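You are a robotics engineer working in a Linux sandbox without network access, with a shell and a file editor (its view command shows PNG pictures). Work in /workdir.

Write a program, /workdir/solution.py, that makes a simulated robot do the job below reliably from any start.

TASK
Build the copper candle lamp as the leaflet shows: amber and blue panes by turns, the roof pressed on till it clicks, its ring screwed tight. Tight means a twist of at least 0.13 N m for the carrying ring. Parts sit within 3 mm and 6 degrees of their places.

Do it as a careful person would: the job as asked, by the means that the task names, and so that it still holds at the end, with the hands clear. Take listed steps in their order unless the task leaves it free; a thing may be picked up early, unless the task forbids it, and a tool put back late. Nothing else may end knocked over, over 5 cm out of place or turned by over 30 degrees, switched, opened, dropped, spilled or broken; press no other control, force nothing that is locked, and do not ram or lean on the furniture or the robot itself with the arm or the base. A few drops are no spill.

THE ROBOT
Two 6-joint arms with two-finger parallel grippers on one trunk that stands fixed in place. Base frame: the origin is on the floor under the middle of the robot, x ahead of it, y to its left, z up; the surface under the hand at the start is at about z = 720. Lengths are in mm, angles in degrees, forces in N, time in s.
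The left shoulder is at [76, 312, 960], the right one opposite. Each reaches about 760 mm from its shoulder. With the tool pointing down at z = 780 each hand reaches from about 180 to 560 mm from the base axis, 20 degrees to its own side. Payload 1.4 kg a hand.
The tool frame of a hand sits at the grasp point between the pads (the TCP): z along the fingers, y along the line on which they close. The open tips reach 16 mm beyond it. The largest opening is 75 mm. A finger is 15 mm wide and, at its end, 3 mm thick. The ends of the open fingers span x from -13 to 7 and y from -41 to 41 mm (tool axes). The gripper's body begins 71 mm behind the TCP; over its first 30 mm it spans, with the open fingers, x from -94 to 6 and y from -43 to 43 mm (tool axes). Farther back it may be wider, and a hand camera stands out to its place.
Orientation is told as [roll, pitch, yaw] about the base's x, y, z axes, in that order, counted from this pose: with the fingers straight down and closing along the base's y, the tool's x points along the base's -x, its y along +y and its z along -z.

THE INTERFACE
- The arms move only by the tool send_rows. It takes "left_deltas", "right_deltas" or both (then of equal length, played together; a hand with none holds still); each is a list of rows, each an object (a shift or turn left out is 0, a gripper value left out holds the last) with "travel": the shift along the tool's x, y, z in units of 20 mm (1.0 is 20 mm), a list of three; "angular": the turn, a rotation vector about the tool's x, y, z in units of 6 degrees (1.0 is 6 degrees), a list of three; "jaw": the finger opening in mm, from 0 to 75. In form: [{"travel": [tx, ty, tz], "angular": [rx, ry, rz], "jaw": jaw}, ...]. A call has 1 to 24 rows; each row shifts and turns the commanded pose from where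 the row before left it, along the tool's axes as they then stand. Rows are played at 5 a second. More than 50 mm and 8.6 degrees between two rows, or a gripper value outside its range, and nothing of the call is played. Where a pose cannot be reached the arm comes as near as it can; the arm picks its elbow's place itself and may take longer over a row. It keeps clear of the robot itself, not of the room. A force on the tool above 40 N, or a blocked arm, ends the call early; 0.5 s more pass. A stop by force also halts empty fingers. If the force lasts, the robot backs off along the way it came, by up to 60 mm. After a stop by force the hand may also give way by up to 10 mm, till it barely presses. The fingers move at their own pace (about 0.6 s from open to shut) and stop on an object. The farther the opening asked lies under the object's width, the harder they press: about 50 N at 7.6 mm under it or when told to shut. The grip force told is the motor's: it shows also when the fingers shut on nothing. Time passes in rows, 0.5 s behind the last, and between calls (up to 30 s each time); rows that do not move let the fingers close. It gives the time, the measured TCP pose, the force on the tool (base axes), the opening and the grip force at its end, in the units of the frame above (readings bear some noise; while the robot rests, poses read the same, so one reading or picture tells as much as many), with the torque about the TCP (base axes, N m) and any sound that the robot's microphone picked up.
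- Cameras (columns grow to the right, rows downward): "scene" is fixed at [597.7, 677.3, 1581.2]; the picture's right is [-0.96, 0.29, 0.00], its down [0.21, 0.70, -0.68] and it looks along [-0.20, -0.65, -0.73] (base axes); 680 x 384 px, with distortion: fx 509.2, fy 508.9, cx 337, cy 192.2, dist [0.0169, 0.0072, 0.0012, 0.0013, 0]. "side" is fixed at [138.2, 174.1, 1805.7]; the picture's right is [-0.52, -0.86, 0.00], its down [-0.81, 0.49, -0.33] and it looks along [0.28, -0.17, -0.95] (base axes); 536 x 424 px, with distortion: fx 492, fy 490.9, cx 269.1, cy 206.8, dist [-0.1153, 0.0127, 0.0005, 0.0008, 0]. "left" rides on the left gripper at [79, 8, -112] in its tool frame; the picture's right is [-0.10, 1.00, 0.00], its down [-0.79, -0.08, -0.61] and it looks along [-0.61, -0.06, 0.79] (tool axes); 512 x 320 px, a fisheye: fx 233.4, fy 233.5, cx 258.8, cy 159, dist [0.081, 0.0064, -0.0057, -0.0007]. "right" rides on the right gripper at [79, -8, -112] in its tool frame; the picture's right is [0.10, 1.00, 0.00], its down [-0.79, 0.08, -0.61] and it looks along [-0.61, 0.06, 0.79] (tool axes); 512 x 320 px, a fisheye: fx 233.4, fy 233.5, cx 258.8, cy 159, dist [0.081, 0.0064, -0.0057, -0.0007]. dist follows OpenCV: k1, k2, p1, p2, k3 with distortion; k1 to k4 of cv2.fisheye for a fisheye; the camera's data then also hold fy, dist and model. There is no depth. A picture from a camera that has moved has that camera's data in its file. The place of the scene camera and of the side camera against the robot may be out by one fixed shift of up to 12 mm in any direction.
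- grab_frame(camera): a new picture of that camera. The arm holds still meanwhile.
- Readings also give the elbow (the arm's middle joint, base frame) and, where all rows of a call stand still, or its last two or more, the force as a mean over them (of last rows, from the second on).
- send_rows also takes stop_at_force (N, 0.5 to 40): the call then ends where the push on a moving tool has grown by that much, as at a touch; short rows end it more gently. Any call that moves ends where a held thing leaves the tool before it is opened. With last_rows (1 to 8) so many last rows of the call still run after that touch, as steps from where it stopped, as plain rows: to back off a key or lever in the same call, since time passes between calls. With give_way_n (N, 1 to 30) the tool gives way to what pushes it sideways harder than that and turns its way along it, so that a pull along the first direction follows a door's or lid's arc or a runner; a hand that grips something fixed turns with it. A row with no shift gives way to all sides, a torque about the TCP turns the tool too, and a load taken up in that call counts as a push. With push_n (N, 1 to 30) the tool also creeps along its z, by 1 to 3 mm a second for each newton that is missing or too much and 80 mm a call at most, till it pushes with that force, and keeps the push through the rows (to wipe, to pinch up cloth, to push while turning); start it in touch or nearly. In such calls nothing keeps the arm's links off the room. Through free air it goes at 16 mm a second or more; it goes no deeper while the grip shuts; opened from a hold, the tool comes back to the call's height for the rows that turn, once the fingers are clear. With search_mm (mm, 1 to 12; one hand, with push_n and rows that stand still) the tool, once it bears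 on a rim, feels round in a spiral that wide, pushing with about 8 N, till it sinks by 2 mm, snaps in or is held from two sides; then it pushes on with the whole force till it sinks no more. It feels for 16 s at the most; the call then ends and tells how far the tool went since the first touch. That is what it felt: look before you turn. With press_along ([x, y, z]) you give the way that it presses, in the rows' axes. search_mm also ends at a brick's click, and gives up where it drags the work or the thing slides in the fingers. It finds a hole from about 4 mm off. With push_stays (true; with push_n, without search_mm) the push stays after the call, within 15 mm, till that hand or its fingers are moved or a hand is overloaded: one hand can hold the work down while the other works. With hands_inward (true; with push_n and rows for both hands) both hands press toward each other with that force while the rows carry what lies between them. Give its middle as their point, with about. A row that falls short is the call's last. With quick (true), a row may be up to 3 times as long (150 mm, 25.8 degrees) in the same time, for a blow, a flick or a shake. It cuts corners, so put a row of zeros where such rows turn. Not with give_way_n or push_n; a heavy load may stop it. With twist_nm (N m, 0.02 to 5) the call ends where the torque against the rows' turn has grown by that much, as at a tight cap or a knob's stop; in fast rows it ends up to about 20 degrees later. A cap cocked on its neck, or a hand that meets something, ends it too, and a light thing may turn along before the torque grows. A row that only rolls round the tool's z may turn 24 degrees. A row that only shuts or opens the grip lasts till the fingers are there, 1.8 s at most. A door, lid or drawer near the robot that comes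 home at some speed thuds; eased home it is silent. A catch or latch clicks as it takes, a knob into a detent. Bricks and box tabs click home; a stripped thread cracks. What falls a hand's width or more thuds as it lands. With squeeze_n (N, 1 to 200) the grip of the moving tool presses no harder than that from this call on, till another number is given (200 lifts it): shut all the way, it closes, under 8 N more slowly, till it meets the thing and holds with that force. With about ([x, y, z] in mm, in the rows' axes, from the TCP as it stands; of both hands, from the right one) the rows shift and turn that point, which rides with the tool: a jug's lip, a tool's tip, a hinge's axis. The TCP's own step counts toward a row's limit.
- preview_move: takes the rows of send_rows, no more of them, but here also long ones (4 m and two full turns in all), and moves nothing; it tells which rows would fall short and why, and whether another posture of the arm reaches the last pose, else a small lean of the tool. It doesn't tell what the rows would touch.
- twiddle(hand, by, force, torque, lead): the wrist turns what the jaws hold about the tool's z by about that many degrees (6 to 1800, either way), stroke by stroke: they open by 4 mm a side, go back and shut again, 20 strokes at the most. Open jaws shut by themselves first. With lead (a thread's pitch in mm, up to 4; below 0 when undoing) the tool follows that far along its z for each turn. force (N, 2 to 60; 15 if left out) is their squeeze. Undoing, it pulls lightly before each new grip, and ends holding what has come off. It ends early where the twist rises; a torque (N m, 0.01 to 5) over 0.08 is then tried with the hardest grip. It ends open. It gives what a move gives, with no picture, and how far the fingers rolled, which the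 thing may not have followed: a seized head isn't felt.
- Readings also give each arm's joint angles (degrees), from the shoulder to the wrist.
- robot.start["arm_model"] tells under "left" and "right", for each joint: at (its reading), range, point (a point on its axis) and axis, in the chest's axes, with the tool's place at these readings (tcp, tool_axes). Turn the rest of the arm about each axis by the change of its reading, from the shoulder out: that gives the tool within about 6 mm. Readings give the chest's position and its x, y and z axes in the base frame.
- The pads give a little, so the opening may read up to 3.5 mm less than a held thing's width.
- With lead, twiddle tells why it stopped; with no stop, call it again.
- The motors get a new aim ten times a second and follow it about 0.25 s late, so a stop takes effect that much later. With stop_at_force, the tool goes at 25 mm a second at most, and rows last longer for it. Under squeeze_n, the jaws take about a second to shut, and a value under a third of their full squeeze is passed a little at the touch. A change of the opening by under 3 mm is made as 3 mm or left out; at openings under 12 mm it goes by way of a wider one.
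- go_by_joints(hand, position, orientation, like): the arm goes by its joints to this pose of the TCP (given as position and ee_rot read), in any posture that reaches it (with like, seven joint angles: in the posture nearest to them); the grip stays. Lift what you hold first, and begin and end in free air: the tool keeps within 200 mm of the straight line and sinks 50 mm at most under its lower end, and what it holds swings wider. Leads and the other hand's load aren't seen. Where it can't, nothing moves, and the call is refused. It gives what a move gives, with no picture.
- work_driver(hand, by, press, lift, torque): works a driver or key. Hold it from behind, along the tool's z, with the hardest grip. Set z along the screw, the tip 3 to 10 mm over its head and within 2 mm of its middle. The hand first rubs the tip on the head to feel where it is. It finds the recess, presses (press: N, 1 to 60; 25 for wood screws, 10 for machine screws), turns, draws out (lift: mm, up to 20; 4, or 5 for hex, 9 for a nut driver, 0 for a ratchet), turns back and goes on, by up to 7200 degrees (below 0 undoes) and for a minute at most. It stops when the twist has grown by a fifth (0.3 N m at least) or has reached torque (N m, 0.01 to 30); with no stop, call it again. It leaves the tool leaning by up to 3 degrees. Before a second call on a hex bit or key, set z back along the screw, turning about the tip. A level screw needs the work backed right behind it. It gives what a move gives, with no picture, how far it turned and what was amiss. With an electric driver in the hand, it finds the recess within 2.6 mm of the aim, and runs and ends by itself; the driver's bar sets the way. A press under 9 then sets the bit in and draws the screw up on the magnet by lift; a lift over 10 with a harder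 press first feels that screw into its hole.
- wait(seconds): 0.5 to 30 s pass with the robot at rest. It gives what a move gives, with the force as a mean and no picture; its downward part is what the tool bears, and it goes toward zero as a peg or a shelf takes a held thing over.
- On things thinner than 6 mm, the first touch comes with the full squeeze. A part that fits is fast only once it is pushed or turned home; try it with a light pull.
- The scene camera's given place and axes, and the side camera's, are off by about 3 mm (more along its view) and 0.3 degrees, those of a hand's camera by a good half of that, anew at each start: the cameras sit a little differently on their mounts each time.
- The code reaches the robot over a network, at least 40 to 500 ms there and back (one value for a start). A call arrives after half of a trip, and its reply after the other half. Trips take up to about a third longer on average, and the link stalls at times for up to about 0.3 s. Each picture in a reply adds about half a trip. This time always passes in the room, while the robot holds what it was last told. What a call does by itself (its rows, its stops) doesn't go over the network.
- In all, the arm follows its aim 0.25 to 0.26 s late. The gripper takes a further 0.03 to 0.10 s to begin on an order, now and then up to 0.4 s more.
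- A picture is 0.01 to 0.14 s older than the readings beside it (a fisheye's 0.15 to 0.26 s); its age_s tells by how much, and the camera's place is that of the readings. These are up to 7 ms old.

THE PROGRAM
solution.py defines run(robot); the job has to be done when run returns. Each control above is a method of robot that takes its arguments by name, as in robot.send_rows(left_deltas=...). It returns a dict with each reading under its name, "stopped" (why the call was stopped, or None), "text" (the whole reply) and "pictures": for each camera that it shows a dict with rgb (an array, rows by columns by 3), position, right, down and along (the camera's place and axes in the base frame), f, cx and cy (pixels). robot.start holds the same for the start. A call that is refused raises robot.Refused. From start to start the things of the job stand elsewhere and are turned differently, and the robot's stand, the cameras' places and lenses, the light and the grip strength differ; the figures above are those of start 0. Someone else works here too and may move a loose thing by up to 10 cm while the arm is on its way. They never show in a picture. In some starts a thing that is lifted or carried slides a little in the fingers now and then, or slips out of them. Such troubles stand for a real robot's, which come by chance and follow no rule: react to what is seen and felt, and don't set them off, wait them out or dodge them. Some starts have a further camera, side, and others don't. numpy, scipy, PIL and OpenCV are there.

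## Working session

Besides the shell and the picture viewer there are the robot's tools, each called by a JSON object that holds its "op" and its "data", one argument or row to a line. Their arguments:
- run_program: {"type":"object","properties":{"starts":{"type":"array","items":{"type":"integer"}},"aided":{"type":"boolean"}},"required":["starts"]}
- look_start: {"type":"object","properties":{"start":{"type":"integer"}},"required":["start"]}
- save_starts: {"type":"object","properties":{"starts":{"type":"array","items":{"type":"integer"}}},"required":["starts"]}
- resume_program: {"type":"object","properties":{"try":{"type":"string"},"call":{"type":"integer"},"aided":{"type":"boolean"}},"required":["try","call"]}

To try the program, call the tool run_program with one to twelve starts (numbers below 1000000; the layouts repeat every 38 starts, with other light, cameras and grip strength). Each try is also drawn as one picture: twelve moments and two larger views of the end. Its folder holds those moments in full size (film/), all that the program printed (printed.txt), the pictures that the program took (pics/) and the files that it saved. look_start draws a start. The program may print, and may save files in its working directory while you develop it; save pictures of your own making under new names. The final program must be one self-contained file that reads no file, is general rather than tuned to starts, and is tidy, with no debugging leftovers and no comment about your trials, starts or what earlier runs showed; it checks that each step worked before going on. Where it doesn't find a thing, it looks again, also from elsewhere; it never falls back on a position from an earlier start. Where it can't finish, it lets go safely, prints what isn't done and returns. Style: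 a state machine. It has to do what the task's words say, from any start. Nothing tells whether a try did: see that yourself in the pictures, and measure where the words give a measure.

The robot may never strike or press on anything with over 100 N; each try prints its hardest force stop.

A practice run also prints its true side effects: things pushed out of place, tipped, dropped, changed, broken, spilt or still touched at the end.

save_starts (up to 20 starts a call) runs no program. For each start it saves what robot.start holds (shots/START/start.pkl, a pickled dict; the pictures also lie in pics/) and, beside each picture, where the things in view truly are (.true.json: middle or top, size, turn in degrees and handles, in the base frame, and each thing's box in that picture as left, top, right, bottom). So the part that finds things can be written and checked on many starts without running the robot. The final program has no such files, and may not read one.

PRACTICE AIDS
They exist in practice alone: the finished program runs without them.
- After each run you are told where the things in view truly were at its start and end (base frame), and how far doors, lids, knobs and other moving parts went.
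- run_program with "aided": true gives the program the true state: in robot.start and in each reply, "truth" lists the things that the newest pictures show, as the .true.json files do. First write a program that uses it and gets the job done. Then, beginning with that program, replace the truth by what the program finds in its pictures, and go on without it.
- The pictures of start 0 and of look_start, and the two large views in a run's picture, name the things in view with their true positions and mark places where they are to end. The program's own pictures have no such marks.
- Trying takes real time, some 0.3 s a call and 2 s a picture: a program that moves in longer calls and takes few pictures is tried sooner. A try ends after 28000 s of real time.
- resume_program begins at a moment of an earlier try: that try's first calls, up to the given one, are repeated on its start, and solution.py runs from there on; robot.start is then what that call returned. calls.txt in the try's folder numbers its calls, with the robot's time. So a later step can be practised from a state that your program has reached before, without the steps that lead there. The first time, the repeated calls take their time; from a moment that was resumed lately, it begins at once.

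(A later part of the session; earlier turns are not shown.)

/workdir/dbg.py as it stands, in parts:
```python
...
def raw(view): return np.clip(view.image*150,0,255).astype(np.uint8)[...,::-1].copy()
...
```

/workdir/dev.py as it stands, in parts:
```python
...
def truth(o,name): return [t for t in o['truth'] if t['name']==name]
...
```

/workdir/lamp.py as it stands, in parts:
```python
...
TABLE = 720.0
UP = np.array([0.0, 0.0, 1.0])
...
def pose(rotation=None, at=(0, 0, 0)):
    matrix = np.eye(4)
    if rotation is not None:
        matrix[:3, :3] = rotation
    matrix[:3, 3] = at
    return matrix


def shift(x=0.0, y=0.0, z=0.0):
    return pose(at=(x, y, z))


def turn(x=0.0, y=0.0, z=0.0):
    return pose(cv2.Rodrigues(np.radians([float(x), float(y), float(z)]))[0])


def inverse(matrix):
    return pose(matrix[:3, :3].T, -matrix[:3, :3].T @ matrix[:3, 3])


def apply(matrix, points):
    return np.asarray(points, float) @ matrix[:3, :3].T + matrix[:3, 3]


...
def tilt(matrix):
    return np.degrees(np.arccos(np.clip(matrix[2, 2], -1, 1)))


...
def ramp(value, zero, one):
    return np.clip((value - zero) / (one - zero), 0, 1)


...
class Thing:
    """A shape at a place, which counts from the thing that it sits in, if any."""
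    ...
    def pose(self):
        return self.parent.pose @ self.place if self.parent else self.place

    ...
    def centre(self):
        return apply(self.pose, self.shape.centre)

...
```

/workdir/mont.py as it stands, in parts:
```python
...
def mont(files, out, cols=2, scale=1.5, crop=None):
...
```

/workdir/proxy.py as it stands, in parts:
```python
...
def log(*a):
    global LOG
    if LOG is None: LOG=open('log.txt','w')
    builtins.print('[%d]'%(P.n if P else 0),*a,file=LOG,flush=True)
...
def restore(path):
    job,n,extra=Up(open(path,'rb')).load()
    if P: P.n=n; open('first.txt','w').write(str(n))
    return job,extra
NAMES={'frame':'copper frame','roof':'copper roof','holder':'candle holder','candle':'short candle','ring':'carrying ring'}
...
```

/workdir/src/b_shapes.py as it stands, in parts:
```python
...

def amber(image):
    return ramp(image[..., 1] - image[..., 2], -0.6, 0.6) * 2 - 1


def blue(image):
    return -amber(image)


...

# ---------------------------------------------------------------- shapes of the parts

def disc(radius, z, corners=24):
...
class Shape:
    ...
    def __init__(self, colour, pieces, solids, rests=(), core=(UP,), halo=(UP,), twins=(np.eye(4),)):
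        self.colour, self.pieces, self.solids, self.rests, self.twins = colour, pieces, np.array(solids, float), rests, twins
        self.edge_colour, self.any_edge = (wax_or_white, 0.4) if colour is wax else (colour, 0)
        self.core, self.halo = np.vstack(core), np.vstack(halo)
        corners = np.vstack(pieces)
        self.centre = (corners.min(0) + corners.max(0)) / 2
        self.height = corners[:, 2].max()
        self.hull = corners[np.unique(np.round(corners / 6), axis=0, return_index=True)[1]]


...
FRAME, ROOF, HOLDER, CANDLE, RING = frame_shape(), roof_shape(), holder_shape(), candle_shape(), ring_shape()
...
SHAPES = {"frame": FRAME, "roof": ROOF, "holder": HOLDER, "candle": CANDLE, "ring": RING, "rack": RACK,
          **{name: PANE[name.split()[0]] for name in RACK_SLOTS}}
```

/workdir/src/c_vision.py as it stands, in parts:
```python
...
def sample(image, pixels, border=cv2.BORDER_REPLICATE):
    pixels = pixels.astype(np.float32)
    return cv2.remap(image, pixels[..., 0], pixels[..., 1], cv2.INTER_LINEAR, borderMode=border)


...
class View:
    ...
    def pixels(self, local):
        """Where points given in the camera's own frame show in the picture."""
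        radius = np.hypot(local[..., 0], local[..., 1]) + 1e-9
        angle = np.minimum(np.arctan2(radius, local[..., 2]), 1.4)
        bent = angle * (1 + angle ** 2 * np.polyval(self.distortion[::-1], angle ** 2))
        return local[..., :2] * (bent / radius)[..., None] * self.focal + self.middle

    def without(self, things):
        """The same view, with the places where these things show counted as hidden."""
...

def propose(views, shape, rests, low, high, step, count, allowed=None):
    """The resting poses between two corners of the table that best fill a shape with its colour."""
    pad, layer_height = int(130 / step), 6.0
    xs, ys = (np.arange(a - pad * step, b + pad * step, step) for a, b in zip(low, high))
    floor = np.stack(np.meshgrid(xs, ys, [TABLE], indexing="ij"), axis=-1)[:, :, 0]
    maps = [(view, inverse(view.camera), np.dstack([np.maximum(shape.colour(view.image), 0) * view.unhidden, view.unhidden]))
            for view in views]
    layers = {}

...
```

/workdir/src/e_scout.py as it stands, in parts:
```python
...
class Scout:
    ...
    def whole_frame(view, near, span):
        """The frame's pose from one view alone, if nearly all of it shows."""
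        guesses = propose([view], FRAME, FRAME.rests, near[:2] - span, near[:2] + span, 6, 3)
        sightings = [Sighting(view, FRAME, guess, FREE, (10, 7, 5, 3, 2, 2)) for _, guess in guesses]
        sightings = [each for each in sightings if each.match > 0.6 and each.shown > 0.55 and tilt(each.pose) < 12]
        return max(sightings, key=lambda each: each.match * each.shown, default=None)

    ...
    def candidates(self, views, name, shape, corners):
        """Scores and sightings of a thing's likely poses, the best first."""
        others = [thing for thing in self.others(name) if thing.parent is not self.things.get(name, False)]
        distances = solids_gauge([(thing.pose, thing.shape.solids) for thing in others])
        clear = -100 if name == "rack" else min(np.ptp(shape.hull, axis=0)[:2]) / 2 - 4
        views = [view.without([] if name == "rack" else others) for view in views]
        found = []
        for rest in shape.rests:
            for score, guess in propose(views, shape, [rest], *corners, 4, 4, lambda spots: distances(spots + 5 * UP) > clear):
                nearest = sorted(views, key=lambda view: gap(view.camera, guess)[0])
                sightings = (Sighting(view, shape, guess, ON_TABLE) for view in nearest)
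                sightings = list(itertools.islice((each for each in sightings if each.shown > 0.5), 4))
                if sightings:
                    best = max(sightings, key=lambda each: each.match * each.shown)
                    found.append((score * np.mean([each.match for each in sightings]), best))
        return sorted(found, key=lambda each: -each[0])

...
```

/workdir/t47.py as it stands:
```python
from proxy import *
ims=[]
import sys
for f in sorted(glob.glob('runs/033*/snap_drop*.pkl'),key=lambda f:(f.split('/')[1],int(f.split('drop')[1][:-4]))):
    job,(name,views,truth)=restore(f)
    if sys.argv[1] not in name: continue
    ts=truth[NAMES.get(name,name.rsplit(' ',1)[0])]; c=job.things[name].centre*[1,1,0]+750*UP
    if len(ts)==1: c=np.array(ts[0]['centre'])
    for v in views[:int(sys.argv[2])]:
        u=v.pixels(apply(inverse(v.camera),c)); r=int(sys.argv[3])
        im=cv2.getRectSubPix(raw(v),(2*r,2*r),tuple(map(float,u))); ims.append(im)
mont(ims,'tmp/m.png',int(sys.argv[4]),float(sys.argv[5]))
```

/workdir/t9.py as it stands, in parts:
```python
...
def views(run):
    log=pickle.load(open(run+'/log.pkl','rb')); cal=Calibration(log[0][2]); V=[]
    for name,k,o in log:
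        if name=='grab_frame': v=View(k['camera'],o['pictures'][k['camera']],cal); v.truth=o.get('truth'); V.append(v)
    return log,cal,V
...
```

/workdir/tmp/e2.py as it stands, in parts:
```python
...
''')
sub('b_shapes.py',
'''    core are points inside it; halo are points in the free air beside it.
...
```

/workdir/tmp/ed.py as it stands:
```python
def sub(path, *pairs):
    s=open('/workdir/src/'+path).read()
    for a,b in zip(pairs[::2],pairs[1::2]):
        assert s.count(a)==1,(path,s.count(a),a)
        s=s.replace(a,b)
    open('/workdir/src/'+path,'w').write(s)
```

View /workdir/tmp/m.png

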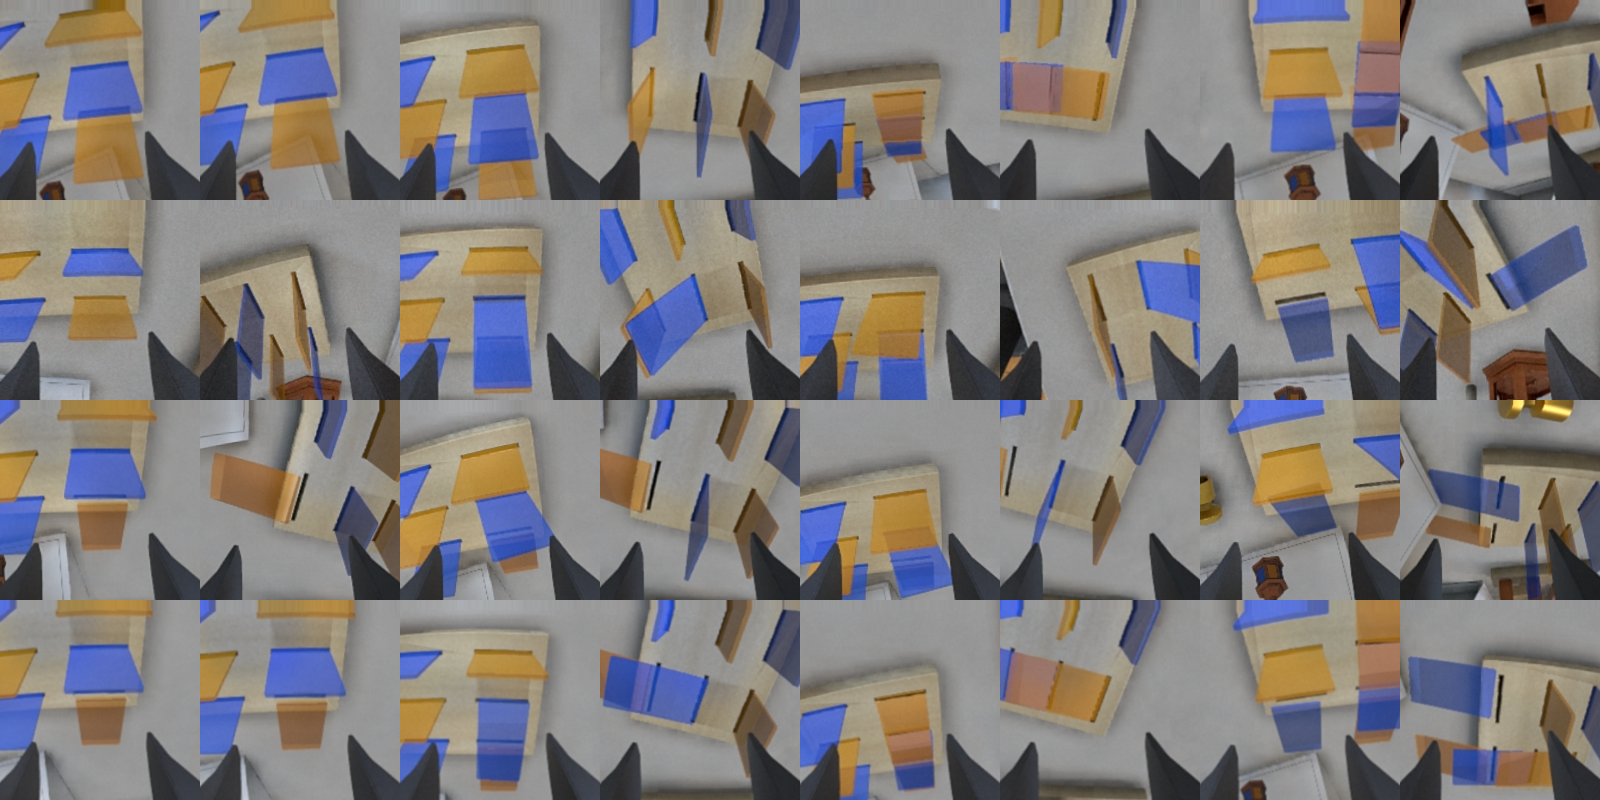

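```bash
cd /workdir
cat > tmp/e3.py <<'E'
from ed import sub
sub('b_shapes.py',
'''def amber(image):
    return ramp(image[..., 1] - image[..., 2], -0.6, 0.6) * 2 - 1


def blue(image):
    return -amber(image)
''','''def warmth(image):
    return np.log((image[..., 0] + 0.03) / (image[..., 2] + 0.03))


def amber(image):
    return ramp(warmth(image), 0.48, 0.72)


def blue(image):
    return ramp(warmth(image), -0.1, -0.45)


def yellowish(image):
    return ramp(image[..., 1] - image[..., 2], -0.6, 0.6) * 2


def bluish(image):
    return -yellowish(image)
''',
'''# ---------------------------------------------------------------- shapes of the parts
''','''EDGE_COLOURS = {wax: wax_or_white, amber: yellowish, blue: bluish}


# ---------------------------------------------------------------- shapes of the parts
''',
'''        self.edge_colour, self.any_edge = (wax_or_white, 0.4) if colour is wax else (colour, 0)
''','''        self.edge_colour, self.any_edge = EDGE_COLOURS.get(colour, colour), 0.4 if colour is wax else 0
''')
s=open('/workdir/src/c_vision.py').read()
i=s.index('def propose(')
s=s[:i]+'''def colour_field(views, colour):
    """A function that tells, for rows of points, in what share of the views each has a colour."""
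    maps = [(view, inverse(view.camera), np.dstack([colour(view.image) * view.unhidden, view.unhidden])) for view in views]

    def field(points):
        sums = sum(sample(image, view.pixels(apply(to_camera, points)), cv2.BORDER_CONSTANT) for view, to_camera, image in maps)
        return (sums[..., 0] + 0.05) / (sums[..., 1] + 0.2)
    return field


def propose(field, shape, rests, low, high, step, count, allowed=None):
    """The resting poses between two corners of the table that best fill a shape with its colour."""
    pad, layer_height, layers = int(130 / step), 6.0, {}
    xs, ys = (np.arange(a - pad * step, b + pad * step, step) for a, b in zip(low, high))
    floor = np.stack(np.meshgrid(xs, ys, [TABLE], indexing="ij"), axis=-1)[:, :, 0]

    def filled(points):
        total = 0
        for i, j, k in np.round(points / [step, step, layer_height]).astype(int):
            if k not in layers:
                layers[k] = field(floor + UP * k * layer_height)
            total = total + layers[k][pad + i:len(xs) - pad + i, pad + j:len(ys) - pad + j]
        return total / len(points)

    poses = [shift(*-apply(turn(z=yaw) @ rest, shape.centre)[:2]) @ turn(z=yaw) @ rest
             for rest, period in rests for yaw in range(0, period, 10)]
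    scores = np.array([filled(apply(each, shape.core)) - filled(apply(each, shape.halo)) for each in poses])
    spots = floor[pad:-pad, pad:-pad]
    best, which = scores.max(0), scores.argmax(0)
    if allowed:
        best[~allowed(spots.reshape(-1, 3)).reshape(best.shape)] = 0
    found = []
    while len(found) < count and best.max() > 0.08:
        cell = np.unravel_index(best.argmax(), best.shape)
        found.append((best[cell], shift(*spots[cell]) @ poses[which[cell]]))
        best[np.linalg.norm(spots - spots[cell], axis=2) < 20] = 0
    return found


def propose_askew(field, shape, low, high, count):
    """Like propose, but among all poses over the table: random ones are bettered in ever smaller steps."""
    random = np.random.default_rng(0)
    points = np.vstack([shape.core, shape.halo]) - shape.centre

    def filled(turns, centres):
        placed = points @ turns.transpose(0, 2, 1) + centres[:, None]
        inside, beside = np.split(field(placed), [len(shape.core)], axis=1)
        return inside.mean(1) - beside.mean(1) - ramp(placed[:, :len(shape.core), 2].min(1), TABLE, TABLE - 20)

    centres = random.uniform([*low, TABLE], [*high, TABLE + 130], (20000, 3))
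    centres = centres[np.argsort(-field(centres[:, None])[:, 0])[:600]]
    turns, tries = Rotation.random(len(centres), random).as_matrix(), 16
    for step, keep in zip(np.geomspace(14, 0.5, 40), np.geomspace(600, 12, 40).astype(int)):
        noise = random.normal(0, step, (len(centres), tries, 6)) * np.linspace(0, 1, tries)[:, None]
        changes = Rotation.from_rotvec(2.5 * noise[..., :3].reshape(-1, 3), degrees=True).as_matrix()
        turns, centres = changes @ turns.repeat(tries, 0), (centres[:, None] + noise[..., 3:]).reshape(-1, 3)
        scores = filled(turns, centres)
        best = np.arange(0, len(scores), tries) + scores.reshape(-1, tries).argmax(1)
        best = best[np.argsort(-scores[best])[:keep]]
        turns, centres, scores = turns[best], centres[best], scores[best]
    return [(score, pose(axes, centre) @ shift(*-shape.centre)) for score, axes, centre in zip(scores[:count], turns, centres)]


'''
open('/workdir/src/c_vision.py','w').write(s)
sub('e_scout.py',
'propose([view], FRAME,','propose(colour_field([view], copper), FRAME,',
'''        found = []
        for rest in shape.rests:
            for score, guess in propose(views, shape,''','''        found, field = [], colour_field(views, shape.colour)
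        for rest in shape.rests:
            for score, guess in propose(field, shape,''')
E
cd tmp && python3 e3.py && cd .. && ./build.sh && cat > t48.py <<'E'
from proxy import *
import sys,time
ims=[]; known={}
def outline(v,shape,T,c,r=110):
    im=raw(v)
    for p in shape.pieces:
        h=cv2.convexHull(v.pixels(apply(inverse(v.camera)@T,p)).astype(np.float32)); cv2.polylines(im,[np.round(h*8).astype(np.int32)],True,(0,255,0),1,cv2.LINE_AA,3)
    return cv2.getRectSubPix(im,(2*r,2*r),tuple(map(float,v.pixels(apply(inverse(v.camera),c)))))
for f in sorted(glob.glob('runs/033*/snap_drop*.pkl'),key=lambda f:(f.split('/')[1],int(f.split('drop')[1][:-4]))):
    job,(name,views,truth)=restore(f); run=f.split('/')[1]
    for (r,k),T in known.items():
        if r==run: job.things[k]=Thing(SHAPES[k],T)
    ts=truth[NAMES.get(name,name.rsplit(' ',1)[0])]; th=job.things[name]; t0=time.time()
    vs=[v.without([t for k,t in job.things.items() if k not in (name,'rack')]) for v in views]
    found=propose_askew(colour_field(vs,th.shape.colour),th.shape,th.centre[:2]-130,th.centre[:2]+130,12)
    sc,T=found[0]; known[run,name]=T; c=apply(T,th.shape.centre)
    t=min(ts,key=lambda t:np.linalg.norm(t['centre']-c))
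    print(run,name,len(views),np.round([s for s,_ in found[::3]],2),c.round(),'tilt %.0f'%min(tilt(T),180-tilt(T)),'side %.0f'%np.degrees(np.arcsin(T[2,1])),'| true',(t['centre']-c).round(),t['tilt'],'%.1fs'%(time.time()-t0))
    if 'pane' in name: ims+=[outline(v,th.shape,T,c) for v in views[:2]]
mont(ims,'tmp/m.png',8,0.9)
E
python3 t48.py
```

```text
033_start0 candle 5 [0.76 0.76 0.76 0.76] [361.  99. 745.] tilt 5 side 5 | true [ 7. -3.  5.] 0 1.8s
033_start0 holder 5 [0.84 0.83 0.83 0.83] [ 382. -222.  738.] tilt 88 side 18 | true [ 1. -3. -1.] 96 1.6s
033_start0 amber pane 1 5 [0.82 0.81 0.8  0.77] [596. 204. 790.] tilt 5 side 1 | true [ 1. -8.  3.] 0 1.2s
033_start0 blue pane 2 5 [0.77 0.76 0.76 0.75] [543. 225. 793.] tilt 0 side -0 | true [ 9. -9.  0.] 0 1.2s
033_start0 amber pane 3 5 [0.67 0.66 0.66 0.66] [513. 236. 745.] tilt 69 side -2 | true [ 33. -19.   4.] 86 1.2s
033_start0 blue pane 1 5 [0.79 0.79 0.78 0.78] [558. 127. 784.] tilt 4 side -0 | true [  8. -10.  -7.] 0 1.3s
033_start20 candle 5 [0.74 0.69 0.67 0.66] [333. 166. 805.] tilt 69 side -7 | true [  72. -189.  -55.] 0 1.7s
033_start20 holder 5 [0.49 0.47 0.46 0.46] [216. -74. 836.] tilt 51 side 51 | true [ -33. -110. -819.] 96 1.5s
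033_start20 amber pane 1 5 [0.74 0.73 0.72 0.71] [496. 305. 783.] tilt 2 side -2 | true [ 8. -4. -6.] 0 1.3s
033_start20 blue pane 2 5 [0.75 0.74 0.74 0.74] [468. 299. 776.] tilt 24 side -4 | true [14. -2.  7.] 34 1.3s
033_start20 amber pane 3 5 [0.68 0.65 0.57 0.49] [400. 277. 791.] tilt 8 side 8 | true [ 8. -0. -8.] 9 1.3s
033_start20 blue pane 1 5 [0.95 0.95 0.95 0.95] [562. 232. 733.] tilt 74 side 0 | true [ 7. -4.  3.] 107 1.2s
033_start6 candle 5 [0.76 0.74 0.73 0.72] [284. 294. 761.] tilt 10 side 6 | true [  1.  -2. -11.] 0 1.7s
033_start6 holder 5 [0.81 0.81 0.8  0.8 ] [454. 179. 740.] tilt 81 side -19 | true [ 1. -1. -3.] 96 1.4s
033_start6 amber pane 1 5 [0.84 0.84 0.84 0.84] [559. 360. 735.] tilt 71 side -2 | true [-0. -2.  1.] 107 1.1s
033_start6 blue pane 2 5 [0.8  0.8  0.79 0.79] [461. 383. 785.] tilt 12 side 12 | true [-1. -1. -1.] 10 1.1s
033_start6 amber pane 3 5 [0.71 0.71 0.7  0.68] [410. 387. 779.] tilt 0 side 0 | true [-1. -3. -2.] 0 1.1s
033_start6 blue pane 1 5 [0.91 0.91 0.91 0.91] [517. 279. 741.] tilt 68 side -4 | true [ 1. -0.  2.] 113 1.1s
033_start9 candle 5 [0.71 0.7  0.7  0.7 ] [315. 115. 759.] tilt 5 side 3 | true [ 7. -3. -9.] 0 1.5s
033_start9 holder 5 [0.77 0.77 0.76 0.76] [ 406. -107.  742.] tilt 87 side 13 | true [ 4. -8. -5.] 96 1.3s
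033_start9 amber pane 1 5 [0.7  0.68 0.63 0.63] [521. 459. 863.] tilt 27 side 20 | true [-27. -97. -86.] 0 1.3s
033_start9 blue pane 2 5 [0.96 0.96 0.96 0.96] [583. 346. 750.] tilt 82 side 1 | true [ 4. -9.  2.] 83 1.2s
033_start9 amber pane 3 5 [0.63 0.62 0.62 0.62] [493. 501. 853.] tilt 9 side -6 | true [  46. -151. -104.] 85 1.2s
033_start9 blue pane 1 5 [0.94 0.94 0.94 0.94] [613. 239. 733.] tilt 73 side 0 | true [  3. -10.   3.] 106 1.1s
```

View /workdir/tmp/m.png

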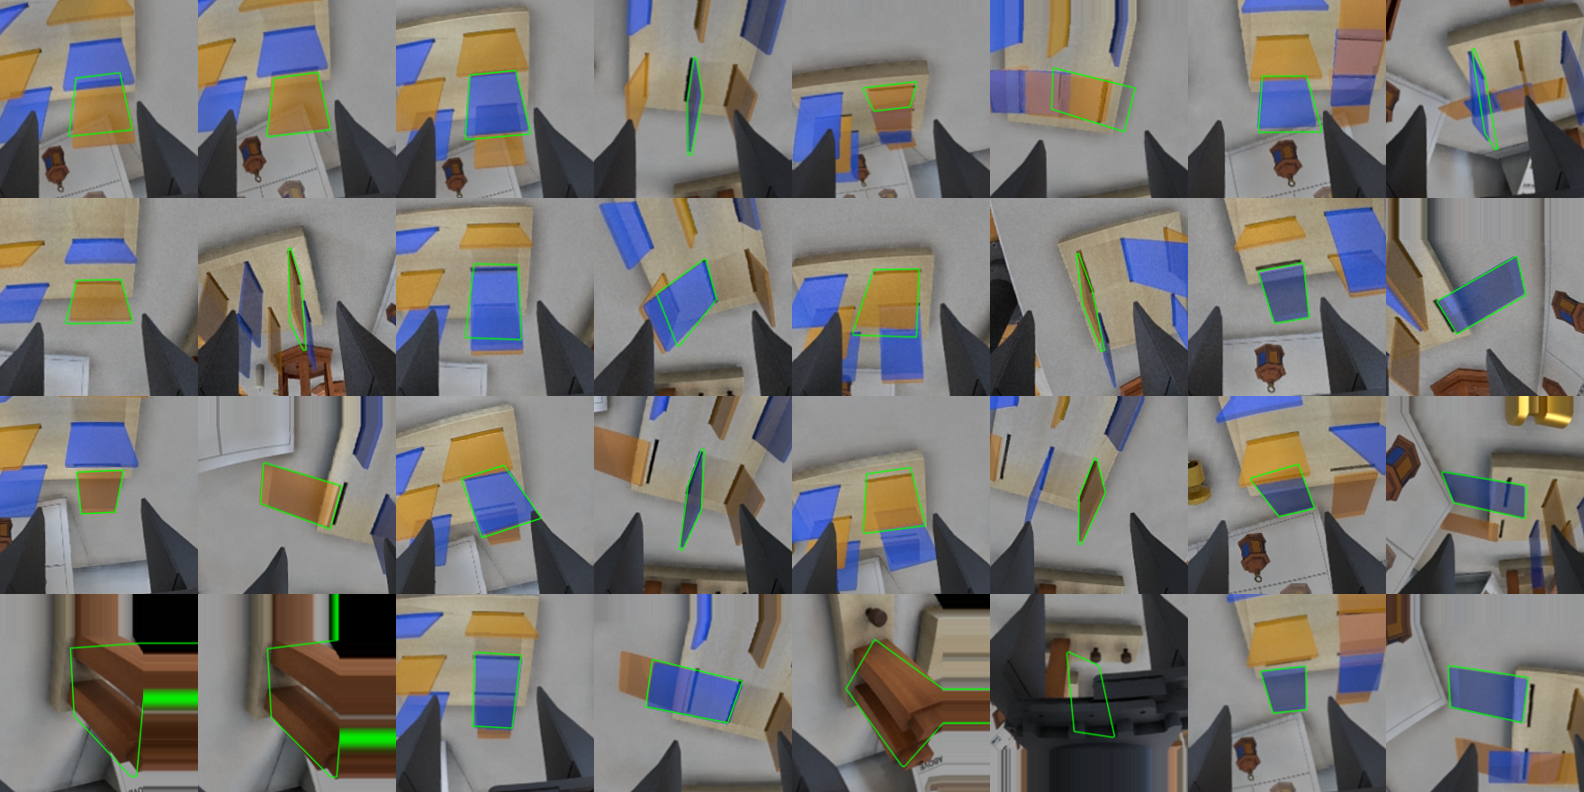

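```bash
cd /workdir && wc -l src/*.py && cat build.sh && ls
```

```text
  245 src/a_geometry.py
  207 src/b_shapes.py
  229 src/c_vision.py
  349 src/d_motion.py
  223 src/e_scout.py
  272 src/f_plan.py
  308 src/g_work.py
  140 src/h_job.py
 1973 total
#!/bin/bash
cd /workdir; cat src/[a-z]_*.py > lamp.py
__pycache__
build.sh
cases.py
dbg.py
dev.py
dev_full.py
fitshape.py
fn.sh
lamp.py
lay.py
lg.sh
mont.py
pic.py
pics
proxy.py
replay.py
runs
shots
sim0.py
sim1.py
solution.py
src
start0
t1.py
t10.py
t11.py
t12.py
t13.py
t2.py
t20.py
t21.py
t22.py
t23.py
t24.py
t25.py
t26.py
t27.py
t28.py
t3.py
t30.py
t31.py
t32.py
t4.py
t40.py
t41.py
t42.py
t43.py
t44.py
t45.py
t46.py
t47.py
t48.py
t5.py
t6.py
t7.py
t8.py
t9.py
tiles.py
tmp
vcat.py
vis.py
```

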